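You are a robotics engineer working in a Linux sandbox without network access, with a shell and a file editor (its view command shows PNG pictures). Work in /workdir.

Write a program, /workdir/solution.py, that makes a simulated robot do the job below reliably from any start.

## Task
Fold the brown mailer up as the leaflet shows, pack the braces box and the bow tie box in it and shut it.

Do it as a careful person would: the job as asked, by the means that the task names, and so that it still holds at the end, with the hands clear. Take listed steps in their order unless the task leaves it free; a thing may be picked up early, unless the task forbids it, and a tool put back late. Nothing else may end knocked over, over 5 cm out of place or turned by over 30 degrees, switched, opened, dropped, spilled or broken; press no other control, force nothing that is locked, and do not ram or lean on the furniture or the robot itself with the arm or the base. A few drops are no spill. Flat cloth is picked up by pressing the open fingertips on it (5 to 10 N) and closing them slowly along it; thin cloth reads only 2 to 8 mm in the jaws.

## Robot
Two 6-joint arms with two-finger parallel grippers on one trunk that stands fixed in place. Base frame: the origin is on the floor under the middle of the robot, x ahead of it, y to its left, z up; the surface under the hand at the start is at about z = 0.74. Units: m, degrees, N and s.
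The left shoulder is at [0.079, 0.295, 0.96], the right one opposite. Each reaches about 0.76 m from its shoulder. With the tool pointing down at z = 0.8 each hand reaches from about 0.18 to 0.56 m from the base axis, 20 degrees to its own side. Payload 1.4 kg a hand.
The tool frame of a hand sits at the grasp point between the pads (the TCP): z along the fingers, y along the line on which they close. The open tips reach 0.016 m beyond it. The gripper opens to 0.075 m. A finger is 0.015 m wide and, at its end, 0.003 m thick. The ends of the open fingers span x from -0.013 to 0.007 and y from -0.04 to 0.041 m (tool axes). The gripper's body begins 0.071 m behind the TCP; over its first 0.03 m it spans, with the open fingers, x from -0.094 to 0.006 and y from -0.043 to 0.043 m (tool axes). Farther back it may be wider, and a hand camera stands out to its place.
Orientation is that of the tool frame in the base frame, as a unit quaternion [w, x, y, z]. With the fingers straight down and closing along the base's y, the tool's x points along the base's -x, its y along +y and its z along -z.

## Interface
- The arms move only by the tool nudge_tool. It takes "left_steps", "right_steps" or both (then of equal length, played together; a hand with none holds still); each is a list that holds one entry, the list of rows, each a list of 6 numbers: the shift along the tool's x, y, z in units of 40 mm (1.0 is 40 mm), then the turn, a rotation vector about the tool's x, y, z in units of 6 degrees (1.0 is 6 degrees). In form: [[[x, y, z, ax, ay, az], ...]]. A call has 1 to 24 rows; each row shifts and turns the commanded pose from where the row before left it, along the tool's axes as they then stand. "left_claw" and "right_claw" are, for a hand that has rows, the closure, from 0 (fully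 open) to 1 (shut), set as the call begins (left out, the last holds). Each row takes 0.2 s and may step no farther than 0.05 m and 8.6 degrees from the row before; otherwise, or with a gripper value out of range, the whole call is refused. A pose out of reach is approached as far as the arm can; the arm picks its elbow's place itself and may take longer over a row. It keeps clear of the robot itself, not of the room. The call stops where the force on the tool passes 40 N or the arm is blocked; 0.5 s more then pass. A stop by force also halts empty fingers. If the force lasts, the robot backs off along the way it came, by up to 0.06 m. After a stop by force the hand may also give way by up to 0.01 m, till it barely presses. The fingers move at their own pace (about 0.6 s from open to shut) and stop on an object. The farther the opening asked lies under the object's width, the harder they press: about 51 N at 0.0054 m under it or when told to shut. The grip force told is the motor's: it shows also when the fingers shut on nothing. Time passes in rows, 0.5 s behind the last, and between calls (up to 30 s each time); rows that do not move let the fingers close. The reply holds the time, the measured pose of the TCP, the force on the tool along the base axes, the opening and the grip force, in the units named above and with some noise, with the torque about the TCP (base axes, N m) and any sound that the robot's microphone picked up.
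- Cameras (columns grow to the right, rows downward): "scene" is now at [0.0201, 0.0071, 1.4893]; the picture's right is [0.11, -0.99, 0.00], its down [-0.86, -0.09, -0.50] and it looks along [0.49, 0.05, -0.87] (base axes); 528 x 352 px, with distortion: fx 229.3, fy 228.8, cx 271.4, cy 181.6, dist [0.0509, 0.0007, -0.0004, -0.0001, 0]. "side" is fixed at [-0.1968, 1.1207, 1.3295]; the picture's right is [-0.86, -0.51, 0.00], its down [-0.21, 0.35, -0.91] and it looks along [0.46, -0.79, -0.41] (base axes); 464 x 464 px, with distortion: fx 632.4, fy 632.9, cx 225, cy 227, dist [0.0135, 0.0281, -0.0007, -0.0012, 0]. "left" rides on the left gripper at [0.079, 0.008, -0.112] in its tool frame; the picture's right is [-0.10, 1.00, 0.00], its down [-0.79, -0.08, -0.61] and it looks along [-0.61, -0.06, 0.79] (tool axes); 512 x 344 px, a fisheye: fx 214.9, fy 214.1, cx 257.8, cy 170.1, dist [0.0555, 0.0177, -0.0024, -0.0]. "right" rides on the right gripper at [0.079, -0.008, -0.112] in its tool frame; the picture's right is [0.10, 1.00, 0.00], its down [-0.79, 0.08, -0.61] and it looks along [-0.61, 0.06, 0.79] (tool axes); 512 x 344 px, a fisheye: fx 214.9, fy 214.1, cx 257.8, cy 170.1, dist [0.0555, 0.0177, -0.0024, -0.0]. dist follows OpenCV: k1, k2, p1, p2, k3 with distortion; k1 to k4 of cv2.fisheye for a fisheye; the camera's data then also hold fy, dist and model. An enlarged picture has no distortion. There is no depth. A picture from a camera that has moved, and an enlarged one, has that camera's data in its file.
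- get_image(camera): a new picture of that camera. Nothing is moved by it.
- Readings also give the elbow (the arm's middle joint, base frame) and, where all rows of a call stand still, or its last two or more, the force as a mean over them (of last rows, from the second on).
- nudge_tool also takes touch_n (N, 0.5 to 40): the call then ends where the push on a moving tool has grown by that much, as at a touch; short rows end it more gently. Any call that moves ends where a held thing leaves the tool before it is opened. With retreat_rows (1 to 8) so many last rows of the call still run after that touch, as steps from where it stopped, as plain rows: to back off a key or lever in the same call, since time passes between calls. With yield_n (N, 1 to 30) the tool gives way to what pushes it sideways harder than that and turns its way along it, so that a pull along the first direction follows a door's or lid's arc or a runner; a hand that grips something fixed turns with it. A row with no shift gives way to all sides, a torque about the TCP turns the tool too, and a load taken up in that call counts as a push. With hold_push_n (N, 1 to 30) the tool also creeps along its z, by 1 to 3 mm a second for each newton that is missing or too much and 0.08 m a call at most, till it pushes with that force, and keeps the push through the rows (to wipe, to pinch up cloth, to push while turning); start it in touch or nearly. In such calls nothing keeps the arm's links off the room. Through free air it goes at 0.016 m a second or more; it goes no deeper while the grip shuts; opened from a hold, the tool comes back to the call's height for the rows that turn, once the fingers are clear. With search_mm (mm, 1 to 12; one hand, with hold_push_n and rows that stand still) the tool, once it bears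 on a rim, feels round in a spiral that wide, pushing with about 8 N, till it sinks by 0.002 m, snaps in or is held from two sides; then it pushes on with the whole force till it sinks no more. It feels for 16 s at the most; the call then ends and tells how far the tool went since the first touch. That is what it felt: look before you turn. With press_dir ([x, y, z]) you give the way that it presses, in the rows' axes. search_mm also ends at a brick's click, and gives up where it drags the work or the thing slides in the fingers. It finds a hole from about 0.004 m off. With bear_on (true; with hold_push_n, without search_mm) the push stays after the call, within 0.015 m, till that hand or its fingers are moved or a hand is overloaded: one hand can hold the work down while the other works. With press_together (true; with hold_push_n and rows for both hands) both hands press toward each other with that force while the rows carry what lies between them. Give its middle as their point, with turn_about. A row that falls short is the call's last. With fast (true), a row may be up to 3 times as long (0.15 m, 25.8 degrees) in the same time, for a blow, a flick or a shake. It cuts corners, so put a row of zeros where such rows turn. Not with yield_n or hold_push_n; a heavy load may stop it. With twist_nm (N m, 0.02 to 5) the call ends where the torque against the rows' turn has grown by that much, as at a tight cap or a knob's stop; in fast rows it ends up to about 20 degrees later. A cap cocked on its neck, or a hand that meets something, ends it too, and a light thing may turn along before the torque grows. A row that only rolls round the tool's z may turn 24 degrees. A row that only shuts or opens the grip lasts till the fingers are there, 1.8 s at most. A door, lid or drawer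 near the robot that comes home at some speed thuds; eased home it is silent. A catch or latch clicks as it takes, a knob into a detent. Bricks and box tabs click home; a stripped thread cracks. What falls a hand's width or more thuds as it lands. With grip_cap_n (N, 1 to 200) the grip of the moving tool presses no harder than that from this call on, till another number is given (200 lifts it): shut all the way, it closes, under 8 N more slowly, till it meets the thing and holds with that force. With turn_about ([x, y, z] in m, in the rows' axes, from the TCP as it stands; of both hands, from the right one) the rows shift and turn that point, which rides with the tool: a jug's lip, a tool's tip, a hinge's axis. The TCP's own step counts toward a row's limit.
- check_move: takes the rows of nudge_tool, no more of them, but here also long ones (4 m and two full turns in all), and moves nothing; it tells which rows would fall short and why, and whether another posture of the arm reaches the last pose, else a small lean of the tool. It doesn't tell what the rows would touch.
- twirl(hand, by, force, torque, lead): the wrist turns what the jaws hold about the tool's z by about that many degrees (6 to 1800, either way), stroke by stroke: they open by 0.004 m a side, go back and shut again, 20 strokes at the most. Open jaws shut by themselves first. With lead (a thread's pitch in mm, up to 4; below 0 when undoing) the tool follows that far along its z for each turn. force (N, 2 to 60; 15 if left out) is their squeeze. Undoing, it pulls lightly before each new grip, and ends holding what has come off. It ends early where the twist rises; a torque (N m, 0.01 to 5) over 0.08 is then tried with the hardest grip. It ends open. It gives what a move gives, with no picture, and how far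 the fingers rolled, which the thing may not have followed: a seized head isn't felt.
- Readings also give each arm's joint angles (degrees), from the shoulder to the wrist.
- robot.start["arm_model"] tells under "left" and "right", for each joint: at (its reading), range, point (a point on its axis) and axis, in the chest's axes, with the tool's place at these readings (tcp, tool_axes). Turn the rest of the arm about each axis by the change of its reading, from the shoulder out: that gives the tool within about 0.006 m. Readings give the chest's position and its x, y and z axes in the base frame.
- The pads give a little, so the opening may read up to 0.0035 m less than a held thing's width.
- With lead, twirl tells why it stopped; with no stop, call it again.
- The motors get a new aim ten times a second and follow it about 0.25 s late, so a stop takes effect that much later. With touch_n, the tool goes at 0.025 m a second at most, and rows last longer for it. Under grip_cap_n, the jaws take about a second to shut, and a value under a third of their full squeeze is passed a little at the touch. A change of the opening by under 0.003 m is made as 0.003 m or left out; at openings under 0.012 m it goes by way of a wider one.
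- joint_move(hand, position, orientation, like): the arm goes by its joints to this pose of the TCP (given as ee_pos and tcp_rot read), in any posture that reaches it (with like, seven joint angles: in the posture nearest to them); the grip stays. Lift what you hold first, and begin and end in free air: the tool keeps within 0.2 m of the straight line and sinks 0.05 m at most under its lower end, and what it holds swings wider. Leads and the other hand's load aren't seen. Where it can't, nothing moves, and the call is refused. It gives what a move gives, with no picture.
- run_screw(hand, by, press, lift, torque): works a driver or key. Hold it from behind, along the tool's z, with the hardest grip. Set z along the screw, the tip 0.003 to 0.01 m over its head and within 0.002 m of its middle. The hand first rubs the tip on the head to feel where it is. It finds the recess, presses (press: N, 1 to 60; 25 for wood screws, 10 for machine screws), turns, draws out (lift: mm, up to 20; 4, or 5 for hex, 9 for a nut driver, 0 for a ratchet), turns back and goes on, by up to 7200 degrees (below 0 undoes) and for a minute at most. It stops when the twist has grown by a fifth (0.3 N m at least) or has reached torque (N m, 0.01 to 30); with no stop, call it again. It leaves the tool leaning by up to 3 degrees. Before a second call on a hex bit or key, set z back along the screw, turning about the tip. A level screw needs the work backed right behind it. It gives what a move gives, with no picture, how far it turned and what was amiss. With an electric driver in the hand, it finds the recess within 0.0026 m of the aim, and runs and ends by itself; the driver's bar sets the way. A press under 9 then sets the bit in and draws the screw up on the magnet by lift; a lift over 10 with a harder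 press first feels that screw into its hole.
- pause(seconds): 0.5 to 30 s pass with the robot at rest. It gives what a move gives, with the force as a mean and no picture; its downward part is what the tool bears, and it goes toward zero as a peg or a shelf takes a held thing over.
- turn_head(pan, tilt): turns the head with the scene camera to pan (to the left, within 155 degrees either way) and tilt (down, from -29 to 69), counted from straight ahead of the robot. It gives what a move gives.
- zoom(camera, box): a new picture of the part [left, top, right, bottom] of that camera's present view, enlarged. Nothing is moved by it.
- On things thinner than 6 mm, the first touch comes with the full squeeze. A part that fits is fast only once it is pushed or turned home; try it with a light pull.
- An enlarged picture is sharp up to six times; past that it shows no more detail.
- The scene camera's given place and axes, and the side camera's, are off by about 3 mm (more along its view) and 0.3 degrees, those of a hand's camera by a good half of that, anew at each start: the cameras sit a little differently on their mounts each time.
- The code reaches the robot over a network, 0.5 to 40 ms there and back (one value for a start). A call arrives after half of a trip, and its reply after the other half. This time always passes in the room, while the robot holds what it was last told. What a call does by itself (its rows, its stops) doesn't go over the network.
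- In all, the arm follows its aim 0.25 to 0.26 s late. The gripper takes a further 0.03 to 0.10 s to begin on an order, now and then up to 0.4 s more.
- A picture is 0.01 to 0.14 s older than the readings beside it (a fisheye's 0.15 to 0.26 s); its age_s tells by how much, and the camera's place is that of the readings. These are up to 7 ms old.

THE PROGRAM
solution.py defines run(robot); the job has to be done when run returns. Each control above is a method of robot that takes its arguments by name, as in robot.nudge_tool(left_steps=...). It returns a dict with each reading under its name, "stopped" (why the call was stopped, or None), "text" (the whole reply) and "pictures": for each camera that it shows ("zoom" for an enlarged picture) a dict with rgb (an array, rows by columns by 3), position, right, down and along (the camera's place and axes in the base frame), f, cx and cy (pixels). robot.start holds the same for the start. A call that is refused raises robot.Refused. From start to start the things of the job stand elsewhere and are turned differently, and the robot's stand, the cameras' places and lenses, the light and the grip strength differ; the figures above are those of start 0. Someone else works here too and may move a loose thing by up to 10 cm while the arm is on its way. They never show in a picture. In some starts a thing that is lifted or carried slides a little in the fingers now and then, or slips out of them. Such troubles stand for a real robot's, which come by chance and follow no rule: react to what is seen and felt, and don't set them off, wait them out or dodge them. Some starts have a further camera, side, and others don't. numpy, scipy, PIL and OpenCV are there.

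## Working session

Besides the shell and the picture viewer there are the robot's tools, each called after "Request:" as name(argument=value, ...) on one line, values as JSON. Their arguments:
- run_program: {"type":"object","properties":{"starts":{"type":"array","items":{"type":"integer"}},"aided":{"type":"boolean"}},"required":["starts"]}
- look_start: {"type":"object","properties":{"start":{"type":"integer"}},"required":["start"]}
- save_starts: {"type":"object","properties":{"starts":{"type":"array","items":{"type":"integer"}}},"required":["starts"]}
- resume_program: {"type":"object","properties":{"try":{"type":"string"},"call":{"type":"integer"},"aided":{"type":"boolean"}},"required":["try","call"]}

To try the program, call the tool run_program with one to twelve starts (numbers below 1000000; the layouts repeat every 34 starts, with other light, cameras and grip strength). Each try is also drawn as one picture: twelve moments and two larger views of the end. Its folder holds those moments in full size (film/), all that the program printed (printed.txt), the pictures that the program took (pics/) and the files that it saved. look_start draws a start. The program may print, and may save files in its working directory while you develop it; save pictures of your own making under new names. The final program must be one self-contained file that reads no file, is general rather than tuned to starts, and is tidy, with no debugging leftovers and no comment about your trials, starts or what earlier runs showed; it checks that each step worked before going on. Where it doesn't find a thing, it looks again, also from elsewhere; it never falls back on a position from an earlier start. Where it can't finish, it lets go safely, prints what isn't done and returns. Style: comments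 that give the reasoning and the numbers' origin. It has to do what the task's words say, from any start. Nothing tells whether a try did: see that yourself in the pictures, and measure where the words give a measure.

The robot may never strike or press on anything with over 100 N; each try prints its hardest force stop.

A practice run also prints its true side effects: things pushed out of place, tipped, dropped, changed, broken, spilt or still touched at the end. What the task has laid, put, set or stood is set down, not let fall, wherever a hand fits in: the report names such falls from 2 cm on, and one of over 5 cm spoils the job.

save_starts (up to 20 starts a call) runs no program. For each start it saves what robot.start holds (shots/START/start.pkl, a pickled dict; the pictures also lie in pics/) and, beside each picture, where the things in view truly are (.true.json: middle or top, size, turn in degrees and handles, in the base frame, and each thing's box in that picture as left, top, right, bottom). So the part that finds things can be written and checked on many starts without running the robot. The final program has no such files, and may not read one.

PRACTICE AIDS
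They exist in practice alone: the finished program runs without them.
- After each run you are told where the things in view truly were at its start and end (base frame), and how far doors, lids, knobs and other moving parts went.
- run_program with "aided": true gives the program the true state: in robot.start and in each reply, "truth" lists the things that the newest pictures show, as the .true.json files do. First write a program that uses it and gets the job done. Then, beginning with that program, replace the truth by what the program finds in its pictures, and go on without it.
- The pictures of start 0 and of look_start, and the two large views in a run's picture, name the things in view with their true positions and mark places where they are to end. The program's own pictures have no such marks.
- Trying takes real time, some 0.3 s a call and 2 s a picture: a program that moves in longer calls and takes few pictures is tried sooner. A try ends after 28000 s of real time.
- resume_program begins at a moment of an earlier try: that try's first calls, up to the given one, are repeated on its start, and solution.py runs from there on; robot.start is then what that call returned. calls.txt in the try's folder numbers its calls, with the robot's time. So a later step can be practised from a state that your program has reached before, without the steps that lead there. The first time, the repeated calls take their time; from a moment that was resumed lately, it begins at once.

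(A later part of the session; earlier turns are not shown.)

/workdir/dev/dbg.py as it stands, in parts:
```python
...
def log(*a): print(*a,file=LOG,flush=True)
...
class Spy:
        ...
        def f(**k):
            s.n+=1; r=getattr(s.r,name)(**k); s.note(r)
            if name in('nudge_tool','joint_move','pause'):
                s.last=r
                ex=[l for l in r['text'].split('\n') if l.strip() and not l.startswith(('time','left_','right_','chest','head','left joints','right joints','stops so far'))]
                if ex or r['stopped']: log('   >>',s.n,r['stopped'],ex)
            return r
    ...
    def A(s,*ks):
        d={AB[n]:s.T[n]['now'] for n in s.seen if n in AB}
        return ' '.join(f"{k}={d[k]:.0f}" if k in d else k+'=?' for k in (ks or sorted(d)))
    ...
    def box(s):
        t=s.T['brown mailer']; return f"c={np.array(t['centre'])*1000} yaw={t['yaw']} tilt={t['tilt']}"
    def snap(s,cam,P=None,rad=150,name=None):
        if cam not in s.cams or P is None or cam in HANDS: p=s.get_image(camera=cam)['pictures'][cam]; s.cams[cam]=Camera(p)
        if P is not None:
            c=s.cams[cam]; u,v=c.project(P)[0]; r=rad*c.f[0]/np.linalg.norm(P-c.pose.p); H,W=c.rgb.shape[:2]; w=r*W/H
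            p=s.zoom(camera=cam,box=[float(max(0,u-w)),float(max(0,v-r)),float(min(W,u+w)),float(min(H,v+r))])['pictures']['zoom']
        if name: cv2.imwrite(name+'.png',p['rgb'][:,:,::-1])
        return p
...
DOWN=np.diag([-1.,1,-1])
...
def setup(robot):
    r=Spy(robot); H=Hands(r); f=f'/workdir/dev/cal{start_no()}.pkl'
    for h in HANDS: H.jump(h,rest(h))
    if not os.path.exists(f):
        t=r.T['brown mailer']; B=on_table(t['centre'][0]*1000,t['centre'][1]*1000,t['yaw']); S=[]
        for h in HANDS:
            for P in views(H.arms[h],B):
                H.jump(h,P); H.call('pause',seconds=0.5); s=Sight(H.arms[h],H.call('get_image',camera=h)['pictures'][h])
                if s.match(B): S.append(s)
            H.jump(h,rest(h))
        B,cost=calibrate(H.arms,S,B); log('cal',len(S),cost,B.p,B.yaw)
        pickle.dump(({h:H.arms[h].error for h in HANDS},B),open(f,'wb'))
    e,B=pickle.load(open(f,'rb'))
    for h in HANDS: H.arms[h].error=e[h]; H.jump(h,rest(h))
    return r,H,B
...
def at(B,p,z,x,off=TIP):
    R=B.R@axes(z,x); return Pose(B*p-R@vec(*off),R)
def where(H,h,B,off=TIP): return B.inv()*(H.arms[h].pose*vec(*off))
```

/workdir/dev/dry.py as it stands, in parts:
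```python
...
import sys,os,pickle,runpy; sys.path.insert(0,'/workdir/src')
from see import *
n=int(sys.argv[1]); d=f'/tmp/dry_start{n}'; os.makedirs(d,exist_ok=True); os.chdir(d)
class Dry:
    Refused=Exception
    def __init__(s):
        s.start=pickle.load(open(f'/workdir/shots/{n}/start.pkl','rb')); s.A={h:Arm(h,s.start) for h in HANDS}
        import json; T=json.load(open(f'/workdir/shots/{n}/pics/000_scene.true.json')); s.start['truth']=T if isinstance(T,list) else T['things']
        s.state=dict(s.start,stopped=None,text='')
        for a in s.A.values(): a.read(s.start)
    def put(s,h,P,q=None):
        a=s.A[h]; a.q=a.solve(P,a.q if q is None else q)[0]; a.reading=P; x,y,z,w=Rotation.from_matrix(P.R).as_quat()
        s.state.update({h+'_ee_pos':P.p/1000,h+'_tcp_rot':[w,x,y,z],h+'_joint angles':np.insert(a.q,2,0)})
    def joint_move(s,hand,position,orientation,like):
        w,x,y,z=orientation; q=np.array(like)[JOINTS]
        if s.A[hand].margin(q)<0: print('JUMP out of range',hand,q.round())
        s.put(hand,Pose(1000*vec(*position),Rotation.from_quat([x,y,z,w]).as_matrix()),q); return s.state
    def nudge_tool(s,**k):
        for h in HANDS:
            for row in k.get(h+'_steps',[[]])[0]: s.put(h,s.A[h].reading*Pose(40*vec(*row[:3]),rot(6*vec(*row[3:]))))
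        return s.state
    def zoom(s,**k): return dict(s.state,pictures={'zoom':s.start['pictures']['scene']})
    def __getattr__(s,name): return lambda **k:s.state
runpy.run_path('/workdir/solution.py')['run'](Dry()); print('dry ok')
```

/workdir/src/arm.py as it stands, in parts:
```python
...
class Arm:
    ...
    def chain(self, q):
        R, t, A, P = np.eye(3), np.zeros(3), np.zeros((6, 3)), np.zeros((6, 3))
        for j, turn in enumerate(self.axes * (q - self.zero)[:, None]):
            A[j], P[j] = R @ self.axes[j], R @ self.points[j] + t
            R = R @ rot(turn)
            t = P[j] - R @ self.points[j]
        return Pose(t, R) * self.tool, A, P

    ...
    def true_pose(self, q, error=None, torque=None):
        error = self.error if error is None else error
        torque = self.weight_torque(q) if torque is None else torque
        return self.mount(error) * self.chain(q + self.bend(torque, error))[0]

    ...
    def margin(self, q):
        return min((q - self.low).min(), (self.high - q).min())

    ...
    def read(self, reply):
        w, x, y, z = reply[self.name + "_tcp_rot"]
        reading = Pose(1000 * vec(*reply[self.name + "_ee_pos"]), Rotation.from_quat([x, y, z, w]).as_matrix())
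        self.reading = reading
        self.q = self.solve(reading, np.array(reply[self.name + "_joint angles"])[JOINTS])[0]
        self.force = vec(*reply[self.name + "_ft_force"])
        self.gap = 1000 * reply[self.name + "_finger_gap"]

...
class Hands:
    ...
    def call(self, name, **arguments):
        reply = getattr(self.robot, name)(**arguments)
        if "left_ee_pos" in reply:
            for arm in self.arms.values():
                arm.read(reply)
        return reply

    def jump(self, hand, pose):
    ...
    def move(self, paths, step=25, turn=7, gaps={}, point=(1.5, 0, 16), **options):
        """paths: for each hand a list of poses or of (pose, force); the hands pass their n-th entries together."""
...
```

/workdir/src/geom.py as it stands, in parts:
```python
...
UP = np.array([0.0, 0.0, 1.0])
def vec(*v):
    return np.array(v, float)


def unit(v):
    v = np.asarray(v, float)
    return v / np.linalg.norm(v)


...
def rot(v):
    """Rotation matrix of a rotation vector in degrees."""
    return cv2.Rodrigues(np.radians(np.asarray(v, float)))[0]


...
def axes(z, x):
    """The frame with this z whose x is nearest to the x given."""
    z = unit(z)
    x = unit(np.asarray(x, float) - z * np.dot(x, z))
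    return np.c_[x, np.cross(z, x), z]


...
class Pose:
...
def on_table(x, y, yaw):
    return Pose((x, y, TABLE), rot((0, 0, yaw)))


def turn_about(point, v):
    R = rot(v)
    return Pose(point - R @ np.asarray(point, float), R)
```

Request:
run_program(starts=[6], aided=true)

```text
start 6: the program ran to its end; ended at 109 s after 89 calls; force stops 0; side effects: wj mailer back is still touched; picture: runs/032_start6/film.png
truly, at the start (base frame, m): brown mailer middle [0.435, -0.064, 0.741], turned 1.0 degrees; braces box middle [0.558, -0.385, 0.749], turned -9.0 degrees; brown mailer inside top [0.435, -0.06, 0.743], turned 1.0 degrees; bow tie box middle [0.379, 0.285, 0.749], turned 174.0 degrees; brown mailer left back ear middle [0.318, 0.019, 0.741], turned to 0.0 degrees (shut 90.0, open 0.0); brown mailer left lid wing middle [0.326, 0.107, 0.741], turned to 0.0 degrees (shut 90.0, open 0.0); brown mailer left wall top middle [0.277, -0.068, 0.741], turned to -0.0 degrees (shut 90.0, open 0.0); brown mailer left inner wall middle [0.244, -0.068, 0.741], turned to -0.0 degrees (shut 90.0, open 0.0); brown mailer left outer wall middle [0.311, -0.067, 0.741], turned to -0.0 degrees (shut 90.0, open 0.0); brown mailer back wall middle [0.432, 0.024, 0.741], turned to -0.0 degrees (shut 90.0, open 0.0); brown mailer lid middle [0.43, 0.109, 0.741], turned to -0.0 degrees (shut 90.0, open 0.0); brown mailer tuck flap middle [0.428, 0.191, 0.741], turned to -0.0 degrees (shut 90.0, open 0.0); brown mailer left front ear middle [0.322, -0.152, 0.741], turned to -0.0 degrees (shut 90.0, open 0.0); brown mailer front wall middle [0.437, -0.15, 0.741], turned to 0.0 degrees (shut 90.0, open 0.0); brown mailer right lid wing middle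 [0.535, 0.112, 0.741], turned to 0.0 degrees (shut 90.0, open 0.0); brown mailer right back ear middle [0.547, 0.025, 0.741], turned to 0.0 degrees (shut 90.0, open 0.0)
truly, at the end (base frame, m): brown mailer middle [0.435, -0.063, 0.742], turned 2.0 degrees; braces box middle [0.558, -0.385, 0.749], turned -9.0 degrees; brown mailer inside top [0.435, -0.059, 0.743], turned 2.0 degrees; bow tie box middle [0.379, 0.285, 0.749], turned 174.0 degrees; brown mailer back wall middle [0.433, 0.024, 0.741], turned to 0.0 degrees (shut 90.0, open 0.0); brown mailer front wall middle [0.437, -0.15, 0.742], turned to 1.1 degrees (shut 90.0, open 0.0); brown mailer lid middle [0.43, 0.109, 0.742], turned to 0.1 degrees (shut 90.0, open 0.0); brown mailer right front ear middle [0.552, -0.146, 0.742], turned to -0.0 degrees (shut 90.0, open 0.0); brown mailer left back ear middle [0.318, 0.019, 0.742], turned to 0.1 degrees (shut 90.0, open 0.0); brown mailer right back ear middle [0.547, 0.025, 0.742], turned to 0.1 degrees (shut 90.0, open 0.0); brown mailer left lid wing middle [0.326, 0.107, 0.742], turned to 0.1 degrees (shut 90.0, open 0.0); brown mailer right lid wing middle [0.535, 0.113, 0.742], turned to 0.2 degrees (shut 90.0, open 0.0); brown mailer right outer wall middle [0.559, -0.06, 0.742], turned to 0.1 degrees (shut 90.0, open 0.0); brown mailer left front ear middle [0.322, -0.152, 0.742], turned to -0.0 degrees (shut 90.0, open 0.0); brown mailer tuck flap middle [0.428, 0.191, 0.742], turned to -0.0 degrees (shut 90.0, open 0.0); brown mailer left outer wall middle [0.311, -0.067, 0.742], turned to 0.1 degrees (shut 90.0, open 0.0)
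truly, parts that move: brown mailer left back ear turns from 90 (shut) to 0 (open) degrees: 0 at the start, 0 to 0.1 on the way, 0.1 at the end; brown mailer left lid wing turns from 90 (shut) to 0 (open) degrees: 0 at the start, 0 to 0.1 on the way, 0.1 at the end; brown mailer left wall top turns from 90 (shut) to 0 (open) degrees: -0 at the start, -0 to -0 on the way, -0 at the end; brown mailer left inner wall turns from 90 (shut) to 0 (open) degrees: -0 at the start, -0 to -0 on the way, -0 at the end; brown mailer left outer wall turns from 90 (shut) to 0 (open) degrees: -0 at the start, -0 to 0.1 on the way, 0.1 at the end; brown mailer back wall turns from 90 (shut) to 0 (open) degrees: -0 at the start, -0 to 2.5 on the way, 0 at the end; brown mailer lid turns from 90 (shut) to 0 (open) degrees: -0 at the start, -0 to 0.1 on the way, 0.1 at the end; brown mailer tuck flap turns from 90 (shut) to 0 (open) degrees: -0 at the start, -0 to -0 on the way, -0 at the end
```

```bash
cd /workdir; dev/L
```

```text
pad 4 3 [-1.7 -0.8] 2.0 0.3 [-7.5 10.8] [ 1.7 -2.3  0.5] [22. 59. 66. 55. 94. 22.]
pad 4 6 [-2.8 -1.3] 2.5 8.9 -0.0 [-19.3  11.8] [ 2.6 -4.5 -0.1] [25. 61. 61. 58. 97. 25.]
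pad 8 5 [-2.3 -0.7] 0.4 [-2.4  6.5] [ 5.9 -2.8  0. ] [19. 56. 72. 49. 87. 18.]
pad 14 5 [-2.  -1.2] 0.2 [-2.4  5.3] [ 6.5 -3.8  1. ] [17. 54. 76. 46. 81. 16.]
back 0 3 [-1.2 -1.7] 0.6 [-0.9  5.7] [ 3.7 -4.8  1.2] [18. 56. 73. 51. 95. 16.]
back 0 6 [-1.5 -1.6] 1.0 [-2.1  5.9] [ 6.2 -3.6  0.4] [17. 56. 73. 51. 94. 16.]
back 6 5 [-2.  -1.7] 0.9 [-2.  6.] [ 4.3 -3.4 -0.4] [15. 54. 76. 48. 89. 14.]
back 12 5 [-1.9 -0.7] 0.3 [-1.9  3.6] [ 4.5  2.3 -1.8] [13. 53. 78. 45. 83. 12.]
back -6 5 [-1.6 -1.9] 0.9 [-1.5  5.9] [ 6.3 -4.1  1.2] [ 20.  58.  69.  54. 101.  19.]
back 20 5 [-1.8 -0.2] 0.1 [-1.8  4. ] [ 4.7  0.2 -2.5] [10. 52. 81. 42. 75.  9.]
back 30 5 [-1.5  0.1] 0.1 [-1.7  2.4] [ 3.8  1.5 -1.4] [ 6. 53. 83. 40. 65.  5.]
pad 5 8 [-3.5 -1.4] 0.4 [-3.5  5.9] [ 8.1 -4.1 -0.3] [20. 57. 70. 51. 89. 19.]
0.4
rest 1.1
c=[435. -63. 742.] yaw=2.0 tilt=0
```

```bash
cd /workdir; cat > dev/body.py <<'E'
import sys; sys.path.insert(0,'/workdir/src')
from see import *
from scipy.spatial import cKDTree
def _box(a,b,s=9):
    g=np.stack(np.meshgrid(*[np.linspace(u,v,max(2,int((v-u)/s)+1)) for u,v in zip(a,b)],indexing='ij'),-1).reshape(-1,3)
    return g[(np.isclose(g,a)|np.isclose(g,b)).any(1)]
_F=np.array([(x,y,z) for z in np.linspace(16,-70,16) for x in np.linspace(np.interp(-z,[-16,32,55,70],[-4,-46,-90,-92]),7,int(3+(16-z)/10)) for y in (0,np.interp(-z,[-16,12,54],[2,6.5,24]))])
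_A=np.radians(np.arange(0,360,20))
_REST=np.vstack([_box((-94,-43,-101),(6,43,-71)),[(-44+30*np.cos(a),30*np.sin(a),z) for a in _A for z in range(-190,-100,10)],_box((68,-20,-134),(100,20,-102)),_box((-15,-6,-132),(70,6,-120))])
def hand_points(gap): return np.vstack([_F+(0,gap/2,0),_F*(1,-1,1)-(0,gap/2,0),_REST])
_S=np.array([unit(v) for v in np.random.default_rng(0).normal(size=(120,3))])
def cloud(arm,q,gap):
    T=arm.true_pose(q); _,A,P=arm.chain(q)
    return np.vstack([T*hand_points(gap),P[4]+50*_S,P[3]+45*_S]+[P[2]+t*(P[3]-P[2])+40*_S[:50] for t in np.linspace(0,1,8)])
NF=2*len(_F); TIPS=np.r_[_F[:,2],_F[:,2]]>0
def clear(C):
    out={'hands':cKDTree(C['left']).query(C['right'])[0].min()}
    for h in HANDS:
        c=C[h]; out[h[0]+'table']=np.r_[c[:NF][~TIPS,2],c[NF:,2]].min()-TABLE
        out[h[0]+'plat']=np.hypot(np.maximum(c[:,0]-160,0),np.maximum(c[:,2]-900,0)).min()
    return out
E
python3 - <<'E'
s=open('/workdir/dev/dry.py').read()
s=s.replace("from see import *","sys.path.insert(0,'/workdir/dev')\nfrom body import *\nimport inspect")
s=s.replace("""        for h in HANDS:
            for row in k.get(h+'_steps',[[]])[0]: s.put(h,s.A[h].reading*Pose(40*vec(*row[:3]),rot(6*vec(*row[3:]))))
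        return s.state""","""        for h in HANDS:
            if h+'_claw' in k: s.A[h].gap=75*(1-k[h+'_claw']); s.state[h+'_finger_gap']=s.A[h].gap/1000
        n=max(len(k.get(h+'_steps',[[]])[0]) for h in HANDS); worst={}
        for i in range(n):
            for h in HANDS:
                if h+'_steps' in k: row=k[h+'_steps'][0][i]; s.put(h,s.A[h].reading*Pose(40*vec(*row[:3]),rot(6*vec(*row[3:]))))
            if i%3==0 or i==n-1:
                c=clear({h:cloud(s.A[h],s.A[h].q,s.A[h].gap) for h in HANDS}); c.update({h[0]+'joint':2.5*s.A[h].margin(s.A[h].q) for h in HANDS})
                for a,b in c.items(): worst[a]=min(worst.get(a,1e9),b)
        bad={a:round(b/(2.5 if 'joint' in a else 1)) for a,b in worst.items() if b<(-15 if 'table' in a else 15)}
        if bad:
            ln='/'.join(f'{f.function}:{f.lineno}' for f in inspect.stack()[::-1] if f.filename.endswith(('solution.py','job.py','fold.py')))
            if (ln,tuple(bad)) not in SEEN: print(ln,bad); SEEN.add((ln,tuple(bad)))
        return s.state""")
s=s.replace("class Dry:","SEEN=set()\nclass Dry:")
open('/workdir/dev/dry.py','w').write(s)
s=open('/workdir/dev/dbg.py').read()
s=s.replace("    if not os.path.exists(f):\n","    if 'dry' in os.getcwd() and not os.path.exists(f):\n        t=r.T['brown mailer']; return r,H,on_table(t['centre'][0]*1000,t['centre'][1]*1000,t['yaw'])\n    if not os.path.exists(f):\n")
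open('/workdir/dev/dbg.py','w').write(s)
E
cat > solution.py <<'E'
import sys; sys.path.insert(0,'/workdir/dev')
from dbg import *
def run(robot):
    r,H,B=setup(robot)
    H.call('turn_head',pan=0,tilt=60)
    hold=lambda z:at(B,(20,10,z),(0,-0.8,-1),(-1,0,0))
    H.jump('left',hold(80)); H.move({'left':[hold(8)]},gaps={'left':0})
    H.move({'left':(hold(3),-25*UP)})
    E=B*Pose((0,-116.8,0),rot((0,0,-90)))
    r.snap('scene',E.p,150)
    def L(x,z,t,o,a=0,fx=0,fz=0):
        R=E.R@rot((0,t,0))@R0; P=Pose(E*(x,-30 if kind=='edge' else -40,z)-R@o,R); T=turn_about(E*(-60.3,0,1.5),E.R@vec(0,-a,0))
        if kind=='edge': P=Pose((T*(P*o))-(R@o),R) if not along else T*P; return P,T.R@E.R@vec(-fx,0,fz)
        return T*P,T.R@E.R@vec(-fx,0,fz)
    last_kind=None
    for kind,t,fx,top in [('edge',-4,5,14),('edge',0,5,14),('edge',3,5,14),('edge',-4,8,14),('edge',0,8,14),('edge',-7,5,14),('pad',4,4,16),('pad',4,8,16),('pad',8,6,16),('pad',14,6,16),('back',0,4,16),('back',0,8,16),('back',6,6,16),('back',12,6,16),('back',-6,6,16),('back',20,6,16),('back',30,6,16),('back',10,8,32)]:
        along=True
        if kind=='edge': R0=rot((0,0,-6))@rot((3,0,0))@axes((0,0,-1),(-1,0,0)); o=vec(7,-28,16)
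        else: R0=axes((0,0,-1),(0,-1,0)); s=np.sign(R0[0,1]); o=vec(1.5,s*37.5,16) if kind=='pad' else vec(1.5,-s*2,16)
        mv=lambda *w,**k:H.move({'right':list(w)},point=o,**k)
        if last_kind is None: H.jump('right',L(10,60,0,o)[0])
        last_kind=kind
        mv(L(6,25,t,o),gaps={'right':{'pad':75,'back':0,'edge':54}[kind]}); mv(L(6,12,t,o),L(5,4,t,o))
        mv(L(3,0,t,o,0,0,-3),L(0,0,t,o,0,fx,-3),L(0,0,t,o,0,fx,-3),step=3); out=[where(H,'right',E,o)[::2]]
        last=0
        for a in list(range(5,top,5))+[top]:
            try: mv(L(0,0,t,o,last,fx),L(0,0,t,o,a,fx),step=1.5)
            except Stopped as e: out.append(str(e)); break
            last=a; out+=[r.a('F')]
            if r.a('F')<1.5: break
        log(kind,t,fx,*out,r.A('B'),where(H,'right',E,o)[::2],E.R.T@H.arms['right'].force)
        if top>20: r.snap('scene',E.p,120,'s0'); H.call('pause',seconds=6); log(r.a('F')); mv(L(10,0,t,o,last)); mv(L(20,30,t,o)); r.snap('scene',E.p,120,'s1'); log('rest',r.a('F')); break
        mv(L(8,0,t,o,last),L(8,28,t,o)); mv(L(-10,24,8,o),L(-10,3,8,o,0,0,-3),L(-10,20,8,o))
    log(r.box())
E
python3 dev/dry.py 6 2>&1 | tail -8
```

```text
run:8 {'ltable': -28}
run:23/<lambda>:20 {'ltable': -28}
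run:24/<lambda>:20 {'ltable': -28}
run:27/<lambda>:20 {'ltable': -28}
run:33/<lambda>:20 {'ltable': -28}
run:27/<lambda>:20 {'ltable': -28, 'rjoint': 6}
run:32/<lambda>:20 {'ltable': -28}
dry ok
```

Request:
run_program(starts=[6], aided=true)

```text
start 6: the program ran to its end; ended at 162 s after 128 calls; force stops 0; side effects: wj mailer is still touched; picture: runs/033_start6/film.png
truly, at the start (base frame, m): brown mailer middle [0.435, -0.064, 0.741], turned 1.0 degrees; braces box middle [0.558, -0.385, 0.749], turned -9.0 degrees; brown mailer inside top [0.435, -0.06, 0.743], turned 1.0 degrees; bow tie box middle [0.379, 0.285, 0.749], turned 174.0 degrees; brown mailer left back ear middle [0.318, 0.019, 0.741], turned to 0.0 degrees (shut 90.0, open 0.0); brown mailer left lid wing middle [0.326, 0.107, 0.741], turned to 0.0 degrees (shut 90.0, open 0.0); brown mailer left wall top middle [0.277, -0.068, 0.741], turned to -0.0 degrees (shut 90.0, open 0.0); brown mailer left inner wall middle [0.244, -0.068, 0.741], turned to -0.0 degrees (shut 90.0, open 0.0); brown mailer left outer wall middle [0.311, -0.067, 0.741], turned to -0.0 degrees (shut 90.0, open 0.0); brown mailer back wall middle [0.432, 0.024, 0.741], turned to -0.0 degrees (shut 90.0, open 0.0); brown mailer lid middle [0.43, 0.109, 0.741], turned to -0.0 degrees (shut 90.0, open 0.0); brown mailer tuck flap middle [0.428, 0.191, 0.741], turned to -0.0 degrees (shut 90.0, open 0.0); brown mailer left front ear middle [0.322, -0.152, 0.741], turned to -0.0 degrees (shut 90.0, open 0.0); brown mailer front wall middle [0.437, -0.15, 0.741], turned to 0.0 degrees (shut 90.0, open 0.0); brown mailer right lid wing middle [0.535, 0.112, 0.741], turned to 0.0 degrees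 (shut 90.0, open 0.0); brown mailer right back ear middle [0.547, 0.025, 0.741], turned to 0.0 degrees (shut 90.0, open 0.0)
truly, at the end (base frame, m): brown mailer middle [0.435, -0.063, 0.741], turned 1.0 degrees; braces box middle [0.558, -0.385, 0.749], turned -9.0 degrees; brown mailer inside top [0.435, -0.059, 0.743], turned 1.0 degrees; bow tie box middle [0.379, 0.285, 0.749], turned 174.0 degrees; brown mailer back wall middle [0.433, 0.024, 0.741], turned to 0.0 degrees (shut 90.0, open 0.0); brown mailer front wall middle [0.437, -0.15, 0.741], turned to 0.0 degrees (shut 90.0, open 0.0); brown mailer left front ear middle [0.322, -0.151, 0.742], turned to 0.0 degrees (shut 90.0, open 0.0); brown mailer right outer wall middle [0.559, -0.061, 0.742], turned to 0.0 degrees (shut 90.0, open 0.0); brown mailer right back ear middle [0.548, 0.025, 0.742], turned to 0.0 degrees (shut 90.0, open 0.0); brown mailer right wall top middle [0.593, -0.06, 0.742], turned to -0.0 degrees (shut 90.0, open 0.0); brown mailer left outer wall middle [0.311, -0.066, 0.742], turned to 0.0 degrees (shut 90.0, open 0.0); brown mailer right front ear middle [0.551, -0.146, 0.742], turned to 0.0 degrees (shut 90.0, open 0.0); brown mailer left back ear middle [0.318, 0.02, 0.742], turned to 0.0 degrees (shut 90.0, open 0.0); brown mailer lid middle [0.431, 0.109, 0.742], turned to -0.0 degrees (shut 90.0, open 0.0); brown mailer right lid wing middle [0.535, 0.112, 0.741], turned to 0.0 degrees (shut 90.0, open 0.0); brown mailer right inner wall middle [0.626, -0.059, 0.742], turned to -0.0 degrees (shut 90.0, open 0.0)
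truly, parts that move: brown mailer left back ear turns from 90 (shut) to 0 (open) degrees: 0 at the start, 0 to 0 on the way, 0 at the end; brown mailer left lid wing turns from 90 (shut) to 0 (open) degrees: 0 at the start, 0 to 0 on the way, 0 at the end; brown mailer left wall top turns from 90 (shut) to 0 (open) degrees: -0 at the start, -0 to -0 on the way, -0 at the end; brown mailer left inner wall turns from 90 (shut) to 0 (open) degrees: -0 at the start, -0 to -0 on the way, -0 at the end; brown mailer left outer wall turns from 90 (shut) to 0 (open) degrees: -0 at the start, -0 to -0 on the way, 0 at the end; brown mailer back wall turns from 90 (shut) to 0 (open) degrees: -0 at the start, -0 to -0 on the way, 0 at the end; brown mailer lid turns from 90 (shut) to 0 (open) degrees: -0 at the start, -0 to -0 on the way, -0 at the end; brown mailer tuck flap turns from 90 (shut) to 0 (open) degrees: -0 at the start, -0 to -0 on the way, -0 at the end
```

```bash
cd /workdir; dev/L
```

```text
edge -4 5 [-1.8  0.3] 0.6 B=0 [-15.8   8.2] [-0.9  1.4 -0.5]
edge 0 5 [-1.4 -0.2] 3.7 0.3 B=0 [-13.1  10.9] [-0.1  0.7 -1.2]
edge 3 5 [-8.8  3.1] 0.1 B=0 [-14.4   7.9] [ 0.1 -0.2 -1.2]
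edge -4 8 [-19.8   5.9] 0.1 B=0 [-24.5  10. ] [ 0.7  0.5 -1.4]
edge 0 8 [-18.6   6.3] 0.0 B=0 [-23.4  10.2] [ 0.2  0.2 -1.2]
edge -7 5 [-11.5   3. ] 0.0 B=0 [-16.8   8.4] [-0.3 -0.9 -0.5]
pad 4 4 [-1.7 -0.3] 1.1 B=0 [-11.4   5. ] [ 1.7 -2.9  0.8]
pad 4 8 [-3.1 -0.8] 5.7 10.2 14.8 0.1 B=0 [-27.3  10.4] [-0.2  0.9  0.2]
pad 8 6 [-2.3  0.5] 0.5 B=0 [-13.2   5.9] [-0.  -0.7 -0.5]
pad 14 6 [-2.5 -0.3] 6.1 0.0 B=0 [-15.5  10.2] [ 0.4 -0.7  0.3]
back 0 4 [-1.8  0.3] 0.0 B=0 [-12.8   5.6] [-0.3 -2.5  0.1]
back 0 8 [-2.9  0.1] 0.0 B=0 [-25.9   6.1] [ 1.4 -2.5  1.2]
back 6 6 [-2.4  0.3] 0.0 B=0 [-18.7   7.6] [ 0.6 -1.1  0.2]
back 12 6 [-2.   0.2] 1.2 B=0 [-14.7   7. ] [ 0.1 -1.  -0.7]
back -6 6 [-2.4 -0.5] 5.1 0.3 B=0 [-18.5   8.4] [ 0.9 -1.6  1.6]
back 20 6 [-2.   0.8] 0.8 B=0 [-13.6   8.7] [ 0.2 -1.3  0. ]
back 30 6 [-1.  1.] 0.0 B=0 [-13.1  11.6] [ 0.7 -0.3 -0.9]
back 10 8 [-2.8  0.8] 0.0 B=0 [-23.4   7.8] [ 0.4  0.3 -1.1]
0.0
rest 0.0
c=[435. -63. 741.] yaw=1.0 tilt=0
```

```bash
cd /workdir; cat > solution.py <<'E'
import sys; sys.path.insert(0,'/workdir/dev')
from dbg import *
def run(robot):
    r,H,B=setup(robot)
    H.call('turn_head',pan=0,tilt=60)
    hold=lambda z:at(B,(20,10,z),(0,-0.8,-1),(-1,0,0))
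    H.jump('left',hold(80)); H.move({'left':[hold(8)]},gaps={'left':0})
    H.move({'left':(hold(3),-25*UP)})
    E=B*Pose((0,-116.8,0),rot((0,0,-90)))
    r.snap('scene',E.p,150)
    R0=axes((0,0,-1),(-1,0,0)); o1=vec(7,-28,16); o2=vec(7,28,16)
    def L(x,z,t=0,roll=0,yaw=0,fx=0,fz=0,o=o1):
        R=E.R@rot((0,0,yaw))@rot((0,t,0))@rot((roll,0,0))@R0; return Pose(E*(x,o[1],z)-R@o,R),E.R@vec(-fx,0,fz)
    mv=lambda *w,o=o1,**k:H.move({'right':list(w)},point=o,**k)
    W=lambda o=o1:where(H,'right',E,o)[::2]
    H.jump('right',L(10,60)[0]); mv(L(8,20),gaps={'right':54})
    for t,fx,fz,sp in [(0,3,8,1.5),(-4,3,8,1.5),(4,3,8,1.5),(-8,3,8,1.5),(0,5,8,1.5),(-4,5,8,1.5),(0,2,8,1.5),(-4,2,8,1.5),(0,3,8,6),(-4,3,8,6),(0,5,8,6),(-4,5,8,6),(8,3,8,6),(-8,3,8,6),(-4,4,12,3),(0,4,12,3)]:
        mv(L(5,12,t,2,-4),L(4,3,t,2,-4))
        mv(L(3,0,t,2,-4,0,-2),L(0,0,t,2,-4,fx,-2),step=3); wa=W()
        mv(L(0,0,t,2,-4,fx,-fz),L(0,0,t,2,-4,fx,-fz)); w0=W()
        mv(L(0,0,t,2,-4,fx,0),L(0,6,t,-6,-4,fx,0),step=sp,turn=7); a1=r.a('F'); w1=W(); w2=W(o2)
        out=[]
        if a1>2:
            mv(L(0,6,t,-6,4,fx,0),turn=3); out+=['|',r.a('F'),W(o2)]
            mv(L(-1,9,t+5,0,4,fx+1,0,o2),o=o2,step=3); out+=[r.a('F'),W(o2)]
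        log(t,fx,fz,sp,wa,w0,'lift',a1,w1,w2,*out)
        mv(L(8,10,t,2,-4),L(8,24,t,2,-4),L(-12,24),L(-12,3,0,0,0,0,-3),L(-12,20),L(6,20,t,2,-4))
    log(r.box())
E
python3 dev/dry.py 6 2>&1 | tail -8; python3 -c "
import sys; sys.path.insert(0,'src')
from geom import *
R=rot((0,0,-4))@rot((2,0,0))@axes((0,0,-1),(-1,0,0)); print(R@vec(7,-28,16),R@vec(7,28,16))"
```

```text
run:8 {'ltable': -28}
run:16/<lambda>:14 {'ltable': -28}
run:18/<lambda>:14 {'ltable': -28}
run:19/<lambda>:14 {'ltable': -28}
run:20/<lambda>:14 {'ltable': -28}
run:21/<lambda>:14 {'ltable': -28}
run:27/<lambda>:14 {'ltable': -28}
dry ok
[ -8.89598834 -26.86945106 -16.96743914] [ -4.99200546  28.96010516 -15.01306732]
```

Request:
run_program(starts=[6], aided=true)

```text
start 6: the program ran to its end; ended at 124 s after 92 calls; force stops 0; side effects: wj mailer is still touched; picture: runs/034_start6/film.png
truly, at the start (base frame, m): brown mailer middle [0.435, -0.064, 0.741], turned 1.0 degrees; braces box middle [0.558, -0.385, 0.749], turned -9.0 degrees; brown mailer inside top [0.435, -0.06, 0.743], turned 1.0 degrees; bow tie box middle [0.379, 0.285, 0.749], turned 174.0 degrees; brown mailer left back ear middle [0.318, 0.019, 0.741], turned to 0.0 degrees (shut 90.0, open 0.0); brown mailer left lid wing middle [0.326, 0.107, 0.741], turned to 0.0 degrees (shut 90.0, open 0.0); brown mailer left wall top middle [0.277, -0.068, 0.741], turned to -0.0 degrees (shut 90.0, open 0.0); brown mailer left inner wall middle [0.244, -0.068, 0.741], turned to -0.0 degrees (shut 90.0, open 0.0); brown mailer left outer wall middle [0.311, -0.067, 0.741], turned to -0.0 degrees (shut 90.0, open 0.0); brown mailer back wall middle [0.432, 0.024, 0.741], turned to -0.0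 degrees (shut 90.0, open 0.0); brown mailer lid middle [0.43, 0.109, 0.741], turned to -0.0 degrees (shut 90.0, open 0.0); brown mailer tuck flap middle [0.428, 0.191, 0.741], turned to -0.0 degrees (shut 90.0, open 0.0); brown mailer left front ear middle [0.322, -0.152, 0.741], turned to -0.0 degrees (shut 90.0, open 0.0); brown mailer front wall middle [0.437, -0.15, 0.741], turned to 0.0 degrees (shut 90.0, open 0.0); brown mailer right lid wing middle [0.535, 0.112, 0.741], turned to 0.0 degrees (shut 90.0, open 0.0); brown mailer right back ear middle [0.547, 0.025, 0.741], turned to 0.0 degrees (shut 90.0, open 0.0)
truly, at the end (base frame, m): brown mailer middle [0.435, -0.064, 0.741], turned 1.0 degrees; braces box middle [0.558, -0.385, 0.749], turned -9.0 degrees; brown mailer inside top [0.435, -0.06, 0.743], turned 1.0 degrees; bow tie box middle [0.379, 0.285, 0.749], turned 174.0 degrees; brown mailer front wall middle [0.437, -0.15, 0.742], turned to 0.8 degrees (shut 90.0, open 0.0); brown mailer back wall middle [0.433, 0.024, 0.741], turned to 0.0 degrees (shut 90.0, open 0.0); brown mailer right outer wall middle [0.559, -0.061, 0.742], turned to 0.0 degrees (shut 90.0, open 0.0); brown mailer right back ear middle [0.548, 0.025, 0.742], turned to 0.0 degrees (shut 90.0, open 0.0); brown mailer left front ear middle [0.322, -0.152, 0.742], turned to 0.0 degrees (shut 90.0, open 0.0); brown mailer right front ear middle [0.552, -0.146, 0.742], turned to 0.0 degrees (shut 90.0, open 0.0); brown mailer right wall top middle [0.593, -0.06, 0.742], turned to -0.0 degrees (shut 90.0, open 0.0); brown mailer left outer wall middle [0.311, -0.067, 0.741], turned to 0.0 degrees (shut 90.0, open 0.0); brown mailer left back ear middle [0.318, 0.019, 0.742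], turned to 0.0 degrees (shut 90.0, open 0.0); brown mailer lid middle [0.431, 0.109, 0.742], turned to -0.0 degrees (shut 90.0, open 0.0); brown mailer right lid wing middle [0.535, 0.112, 0.742], turned to 0.0 degrees (shut 90.0, open 0.0); brown mailer right inner wall middle [0.626, -0.059, 0.742], turned to -0.0 degrees (shut 90.0, open 0.0)
truly, parts that move: brown mailer left back ear turns from 90 (shut) to 0 (open) degrees: 0 at the start, 0 to 0 on the way, 0 at the end; brown mailer left lid wing turns from 90 (shut) to 0 (open) degrees: 0 at the start, 0 to 0 on the way, 0 at the end; brown mailer left wall top turns from 90 (shut) to 0 (open) degrees: -0 at the start, -0 to -0 on the way, -0 at the end; brown mailer left inner wall turns from 90 (shut) to 0 (open) degrees: -0 at the start, -0 to -0 on the way, -0 at the end; brown mailer left outer wall turns from 90 (shut) to 0 (open) degrees: -0 at the start, -0 to -0 on the way, 0 at the end; brown mailer back wall turns from 90 (shut) to 0 (open) degrees: -0 at the start, -0 to -0 on the way, 0 at the end; brown mailer lid turns from 90 (shut) to 0 (open) degrees: -0 at the start, -0 to -0 on the way, -0 at the end; brown mailer tuck flap turns from 90 (shut) to 0 (open) degrees: -0 at the start, -0 to -0 on the way, -0 at the end
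```

```bash
cd /workdir; dev/L
```

```text
0 3 8 1.5 [-1.1  0.2] [-0.5 -2.2] lift 0.9 [-4.4  6.7] [-0.1  1.2]
-4 3 8 1.5 [-1.2 -0.1] [-0.3 -1.8] lift 0.9 [-7.   8.5] [-2.4  3.1]
4 3 8 1.5 [-0.9  0.2] [-0.6 -1.3] lift 1.1 [-7.9  8.7] [-4.1  3. ]
-8 3 8 1.5 [-1.5 -0.1] [-0.7 -1.6] lift 1.0 [-8.4  7.9] [-3.7  2.5]
0 5 8 1.5 [-1.7  0.7] [-1.  -1.5] lift 0.5 [-9.5  9.5] [-5.3  4. ]
-4 5 8 1.5 [-2.1  0.8] [-1.  -1.5] lift 0.7 [-9.9  9.3] [-5.8  3.6]
0 2 8 1.5 [-0.7  0.4] [ 0.4 -2.2] lift 1.2 [-4.9  8.4] [-0.6  2.7]
-4 2 8 1.5 [-0.7  0.2] [ 0.4 -2. ] lift 1.1 [-5.3  8.1] [-0.7  2.8]
0 3 8 6 [-1.2  0.1] [-0.3 -2.1] lift 1.0 [-7.1  9.4] [-2.9  3.8]
-4 3 8 6 [-1.3  0.3] [-0.3 -1.9] lift 0.9 [-7.5  9. ] [-3.1  3.6]
0 5 8 6 [-1.8  0.9] [-1.2 -1.2] lift 0.9 [-12.5  10.5] [-8.1  4.9]
-4 5 8 6 [-2.1  0.7] [-1.2 -1.2] lift 0.6 [-12.8   9.7] [-8.2  3.8]
8 3 8 6 [-1.   0.7] [-0.2 -0.4] lift 0.2 [-7.7  9.2] [-4.2  3.5]
-8 3 8 6 [-1.5  0.6] [-0.8 -1.2] lift 1.0 [-8.1  8.1] [-3.3  2.7]
-4 4 12 3 [-1.7  0.2] [-0.6 -2.5] lift 0.6 [-9.5  8.8] [-5.1  3.3]
0 4 12 3 [-1.5  0.6] [-0.4 -2.6] lift 0.8 [-5.5  7.5] [-1.2  2. ]
c=[435. -64. 741.] yaw=1.0 tilt=0
```

```bash
cd /workdir; python3 - <<'E'
s=open('solution.py').read()
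i=s.index("    for t,fx,fz,sp")
s=s[:i]+'''    for k,t,dt,fx,fz in [(k,*a) for a in [(-6,0,4,3),(-6,15,4,3),(-6,25,4,3),(-12,25,4,3),(0,20,4,3),(-6,25,4,1),(-6,25,6,5),(-6,25,2.5,2)] for k in (1,-1)]:
        o=o1 if k==1 else o2; a=(2*k,-4*k)
        mv(L(5,12,t,*a,o=o),L(4,3,t,*a,o=o),o=o)
        mv(L(3,0,t,*a,0,-2,o),L(0,0,t,*a,2,-4,o),L(0,0,t,*a,fx,-5,o),L(0,0,t,*a,fx,-5,o),step=3,o=o); w0=W(o)
        mv(L(0,0,t,*a,fx,-fz,o),L(0,2,t+dt,*a,fx,-fz,o),turn=3,o=o); a0=r.a('F'); wa=W(o)
        mv(L(0,6,t+dt,*a,fx,0,o),step=1.5,o=o); a1=r.a('F'); w1=W(o); out=[]
        if a1>2:
            mv(L(-1,12,t+dt,*a,fx,0,o),step=1.5,o=o); out+=[r.a('F'),W(o)]
        log(k,t,dt,fx,fz,w0,'roll',a0,wa,'lift',a1,w1,*out)
        mv(L(8,14,t,*a,o=o),L(8,24,t,*a,o=o),L(-12,24,o=o),L(-12,3,0,0,0,0,-3,o),L(-12,20,o=o),L(6,20,t,*a,o=o),o=o)
    log(r.box())
'''
open('solution.py','w').write(s)
E
python3 dev/dry.py 6 2>&1 | grep -v "{'ltable': -28}" | tail -8
```

```text
dry ok
```

Request:
run_program(starts=[6], aided=true)

```text
start 6: the program ran to its end; ended at 152 s after 93 calls; force stops 0; side effects: wj mailer is still touched; picture: runs/035_start6/film.png
truly, at the start (base frame, m): brown mailer middle [0.435, -0.064, 0.741], turned 1.0 degrees; braces box middle [0.558, -0.385, 0.749], turned -9.0 degrees; brown mailer inside top [0.435, -0.06, 0.743], turned 1.0 degrees; bow tie box middle [0.379, 0.285, 0.749], turned 174.0 degrees; brown mailer left back ear middle [0.318, 0.019, 0.741], turned to 0.0 degrees (shut 90.0, open 0.0); brown mailer left lid wing middle [0.326, 0.107, 0.741], turned to 0.0 degrees (shut 90.0, open 0.0); brown mailer left wall top middle [0.277, -0.068, 0.741], turned to -0.0 degrees (shut 90.0, open 0.0); brown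 mailer left inner wall middle [0.244, -0.068, 0.741], turned to -0.0 degrees (shut 90.0, open 0.0); brown mailer left outer wall middle [0.311, -0.067, 0.741], turned to -0.0 degrees (shut 90.0, open 0.0); brown mailer back wall middle [0.432, 0.024, 0.741], turned to -0.0 degrees (shut 90.0, open 0.0); brown mailer lid middle [0.43, 0.109, 0.741], turned to -0.0 degrees (shut 90.0, open 0.0); brown mailer tuck flap middle [0.428, 0.191, 0.741], turned to -0.0 degrees (shut 90.0, open 0.0); brown mailer left front ear middle [0.322, -0.152, 0.741], turned to -0.0 degrees (shut 90.0, open 0.0); brown mailer front wall middle [0.437, -0.15, 0.741], turned to 0.0 degrees (shut 90.0, open 0.0); brown mailer right lid wing middle [0.535, 0.112, 0.741], turned to 0.0 degrees (shut 90.0, open 0.0); brown mailer right back ear middle [0.547, 0.025, 0.741], turned to 0.0 degrees (shut 90.0, open 0.0)
truly, at the end (base frame, m): brown mailer middle [0.435, -0.064, 0.741], turned 1.0 degrees; braces box middle [0.558, -0.385, 0.749], turned -9.0 degrees; brown mailer inside top [0.435, -0.06, 0.743], turned 1.0 degrees; bow tie box middle [0.379, 0.285, 0.749], turned 174.0 degrees; brown mailer front wall middle [0.437, -0.15, 0.742], turned to 0.5 degrees (shut 90.0, open 0.0); brown mailer back wall middle [0.433, 0.024, 0.741], turned to 0.0 degrees (shut 90.0, open 0.0); brown mailer right outer wall middle [0.559, -0.061, 0.742], turned to 0.0 degrees (shut 90.0, open 0.0); brown mailer right back ear middle [0.548, 0.025, 0.742], turned to 0.0 degrees (shut 90.0, open 0.0); brown mailer right front ear middle [0.552, -0.146, 0.742], turned to 0.0 degrees (shut 90.0, open 0.0); brown mailer left front ear middle [0.322, -0.152, 0.742], turned to 0.0 degrees (shut 90.0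, open 0.0); brown mailer right wall top middle [0.593, -0.06, 0.742], turned to -0.0 degrees (shut 90.0, open 0.0); brown mailer left outer wall middle [0.311, -0.067, 0.742], turned to 0.0 degrees (shut 90.0, open 0.0); brown mailer left back ear middle [0.318, 0.019, 0.742], turned to 0.0 degrees (shut 90.0, open 0.0); brown mailer lid middle [0.43, 0.109, 0.742], turned to -0.0 degrees (shut 90.0, open 0.0); brown mailer right lid wing middle [0.535, 0.112, 0.741], turned to 0.0 degrees (shut 90.0, open 0.0); brown mailer right inner wall middle [0.626, -0.059, 0.742], turned to -0.0 degrees (shut 90.0, open 0.0)
truly, parts that move: brown mailer left back ear turns from 90 (shut) to 0 (open) degrees: 0 at the start, 0 to 0 on the way, 0 at the end; brown mailer left lid wing turns from 90 (shut) to 0 (open) degrees: 0 at the start, 0 to 0 on the way, 0 at the end; brown mailer left wall top turns from 90 (shut) to 0 (open) degrees: -0 at the start, -0 to -0 on the way, -0 at the end; brown mailer left inner wall turns from 90 (shut) to 0 (open) degrees: -0 at the start, -0 to -0 on the way, -0 at the end; brown mailer left outer wall turns from 90 (shut) to 0 (open) degrees: -0 at the start, -0 to -0 on the way, 0 at the end; brown mailer back wall turns from 90 (shut) to 0 (open) degrees: -0 at the start, -0 to -0 on the way, 0 at the end; brown mailer lid turns from 90 (shut) to 0 (open) degrees: -0 at the start, -0 to -0 on the way, -0 at the end; brown mailer tuck flap turns from 90 (shut) to 0 (open) degrees: -0 at the start, -0 to -0 on the way, -0 at the end
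```

```bash
cd /workdir; dev/L
```

```text
1 -6 0 4 3 [-1.3 -0.4] roll 0.0 [-1.5 -0. ] lift 1.1 [-8.3  5.6]
-1 -6 0 4 3 [-1.1 -1.3] roll 0.9 [-1.  -0.5] lift 5.0 [-1.5  4. ] 0.3 [-10.4  11.3]
1 -6 15 4 3 [-1.5 -0.3] roll 1.1 [-0.7  1.5] lift 1.0 [-8.5  9.1]
-1 -6 15 4 3 [-1.7 -0.9] roll 1.4 [-1.1  1.6] lift 1.3 [-8.7  8.6]
1 -6 25 4 3 [-1.3 -1. ] roll 0.8 [-3.5  4.5] lift 0.8 [-7.7  9.4]
-1 -6 25 4 3 [-1.4 -1.2] roll 0.5 [-4.3  3.9] lift 0.5 [-7.5 10.1]
1 -12 25 4 3 [-1.5 -0.3] roll 0.9 [-6.2  5. ] lift 0.9 [-9.3 10. ]
-1 -12 25 4 3 [-1.5  0. ] roll 0.9 [-3.3  4. ] lift 0.9 [-9.2 10.4]
1 0 20 4 3 [-0.9  0.5] roll 0.8 [-4.5  5.1] lift 0.8 [-7.3 10.3]
-1 0 20 4 3 [-1.  -0.4] roll 0.1 [-4.1  3.6] lift 0.1 [-7.9 10.7]
1 -6 25 4 1 [-7.6  2.3] roll 0.1 [-6.8  7.9] lift 0.1 [-7.7 11. ]
-1 -6 25 4 1 [-9.   1.2] roll 0.0 [-6.7  8.2] lift 0.0 [-8.1 10.9]
1 -6 25 6 5 [-14.5   3.1] roll 0.0 [-6.7  4.6] lift 0.0 [-12.3  13.5]
-1 -6 25 6 5 [-14.5   2.7] roll 0.0 [-7.1  4.9] lift 0.0 [-12.9  13.6]
1 -6 25 2.5 2 [-3.  1.] roll 0.0 [-2.5  4.2] lift 0.0 [-4.6  7.6]
-1 -6 25 2.5 2 [-0.7 -0.2] roll 0.6 [-2.5  4.9] lift 0.5 [-5.   9.1]
c=[435. -64. 741.] yaw=1.0 tilt=0
```

```bash
cd /workdir; cat > solution.py <<'E'
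import sys; sys.path.insert(0,'/workdir/dev')
from dbg import *
def run(robot):
    r,H,B=setup(robot)
    H.call('turn_head',pan=0,tilt=60)
    hold=lambda z:at(B,(0,-5,z),(0,0.4,-1),(-1,0,0))
    H.jump('right',hold(80)); H.move({'right':[hold(8)]},gaps={'right':0})
    H.move({'right':(hold(3),-25*UP)})
    r.snap('scene',B*(0,200,0),150)
    def tuck(a):
        T=Pose()
        for y,k in ((56.5,1),(117.5,.8),(227.2,.28)): T=T*turn_about(vec(0,y,1.5),(a*k,0,0))
        return T
    def L(d,z,a=0,fr=0,fz=0):
        T=tuck(a); psi=2.08*a
        if kind=='end':
            R=rot((along*psi-t,0,0))@rot((0,-lean,0))@DOWN; p=T*(0,280+d,z); f=-fr*unit(p-(0,56.5,0))
        else:
            R=rot((0,-t,0))@rot((-lean,0,0))@rot((0,0,-90))@DOWN; p=T*(-77-d,243,z); f=vec(fr,0,0)
        return B*Pose(p-R@o,R),B.R@(f+(0,0,fz))
    mv=lambda *w,**k:H.move({'left':list(w)},point=o,**k)
    W=lambda:where(H,'left',B,o)
    first=True
    for kind,t,lean,along,fr,top in [('end',0,0,0,4,16),('end',5,0,.5,4,16),('end',5,15,.8,4,16),('end',10,15,.8,5,16),('end',0,15,.8,5,16),('end',10,15,.8,3,16),('end',10,15,.8,7,16),('side',5,0,0,4,16),('side',10,15,0,4,16),('side',0,15,0,4,16),('side',10,15,0,6,16),('side',10,25,0,5,16)]:
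        o=vec(1.5,-2,16)
        if kind=='side': o=vec(1.5,2,16)
        if first: H.jump('left',L(10,70)[0]); first=False
        mv(L(6,40),gaps={'left':0}); mv(L(6,12),L(5,3))
        mv(L(4,0,0,0,-3),L(0,0,0,2,-4),L(0,0,0,fr,-5),L(0,0,0,fr,-5),step=3); out=[W()]
        last=0
        for a in (2,6,11,top):
            try: mv(L(0,0,last,fr),L(0,0,a,fr),step=2 if a<3 else 6)
            except Stopped as e: out.append(str(e)); break
            last=a; out+=[r.a('lid')]
            if r.a('lid')<0.4*a: break
        log(kind,t,lean,along,fr,*out,r.A('B','lid','tuck'),W(),r.box()[:30])
        mv(L(14,0,last),L(14,30,last)); mv(L(-15,40),L(-15,3,0,0,-3),L(-15,40))
E
python3 dev/dry.py 6 2>&1 | grep -v "{'rtable': -2.}" | tail -8; python3 -c "
import sys; sys.path.insert(0,'dev')
from geom import *" 2>/dev/null; python3 -c "
import sys; sys.path.insert(0,'src')
from geom import *
D=np.diag([-1.,1,-1]); print(rot((0,0,-90))@D, rot((0,-15,0))@D@(0,0,1),rot((-15,0,0))@D@(0,0,1))"
```

```text
dry ok
[[-6.123234e-17  1.000000e+00  0.000000e+00]
 [ 1.000000e+00  6.123234e-17  0.000000e+00]
 [ 0.000000e+00  0.000000e+00 -1.000000e+00]] [ 0.25881905  0.         -0.96592583] [ 0.         -0.25881905 -0.96592583]
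```

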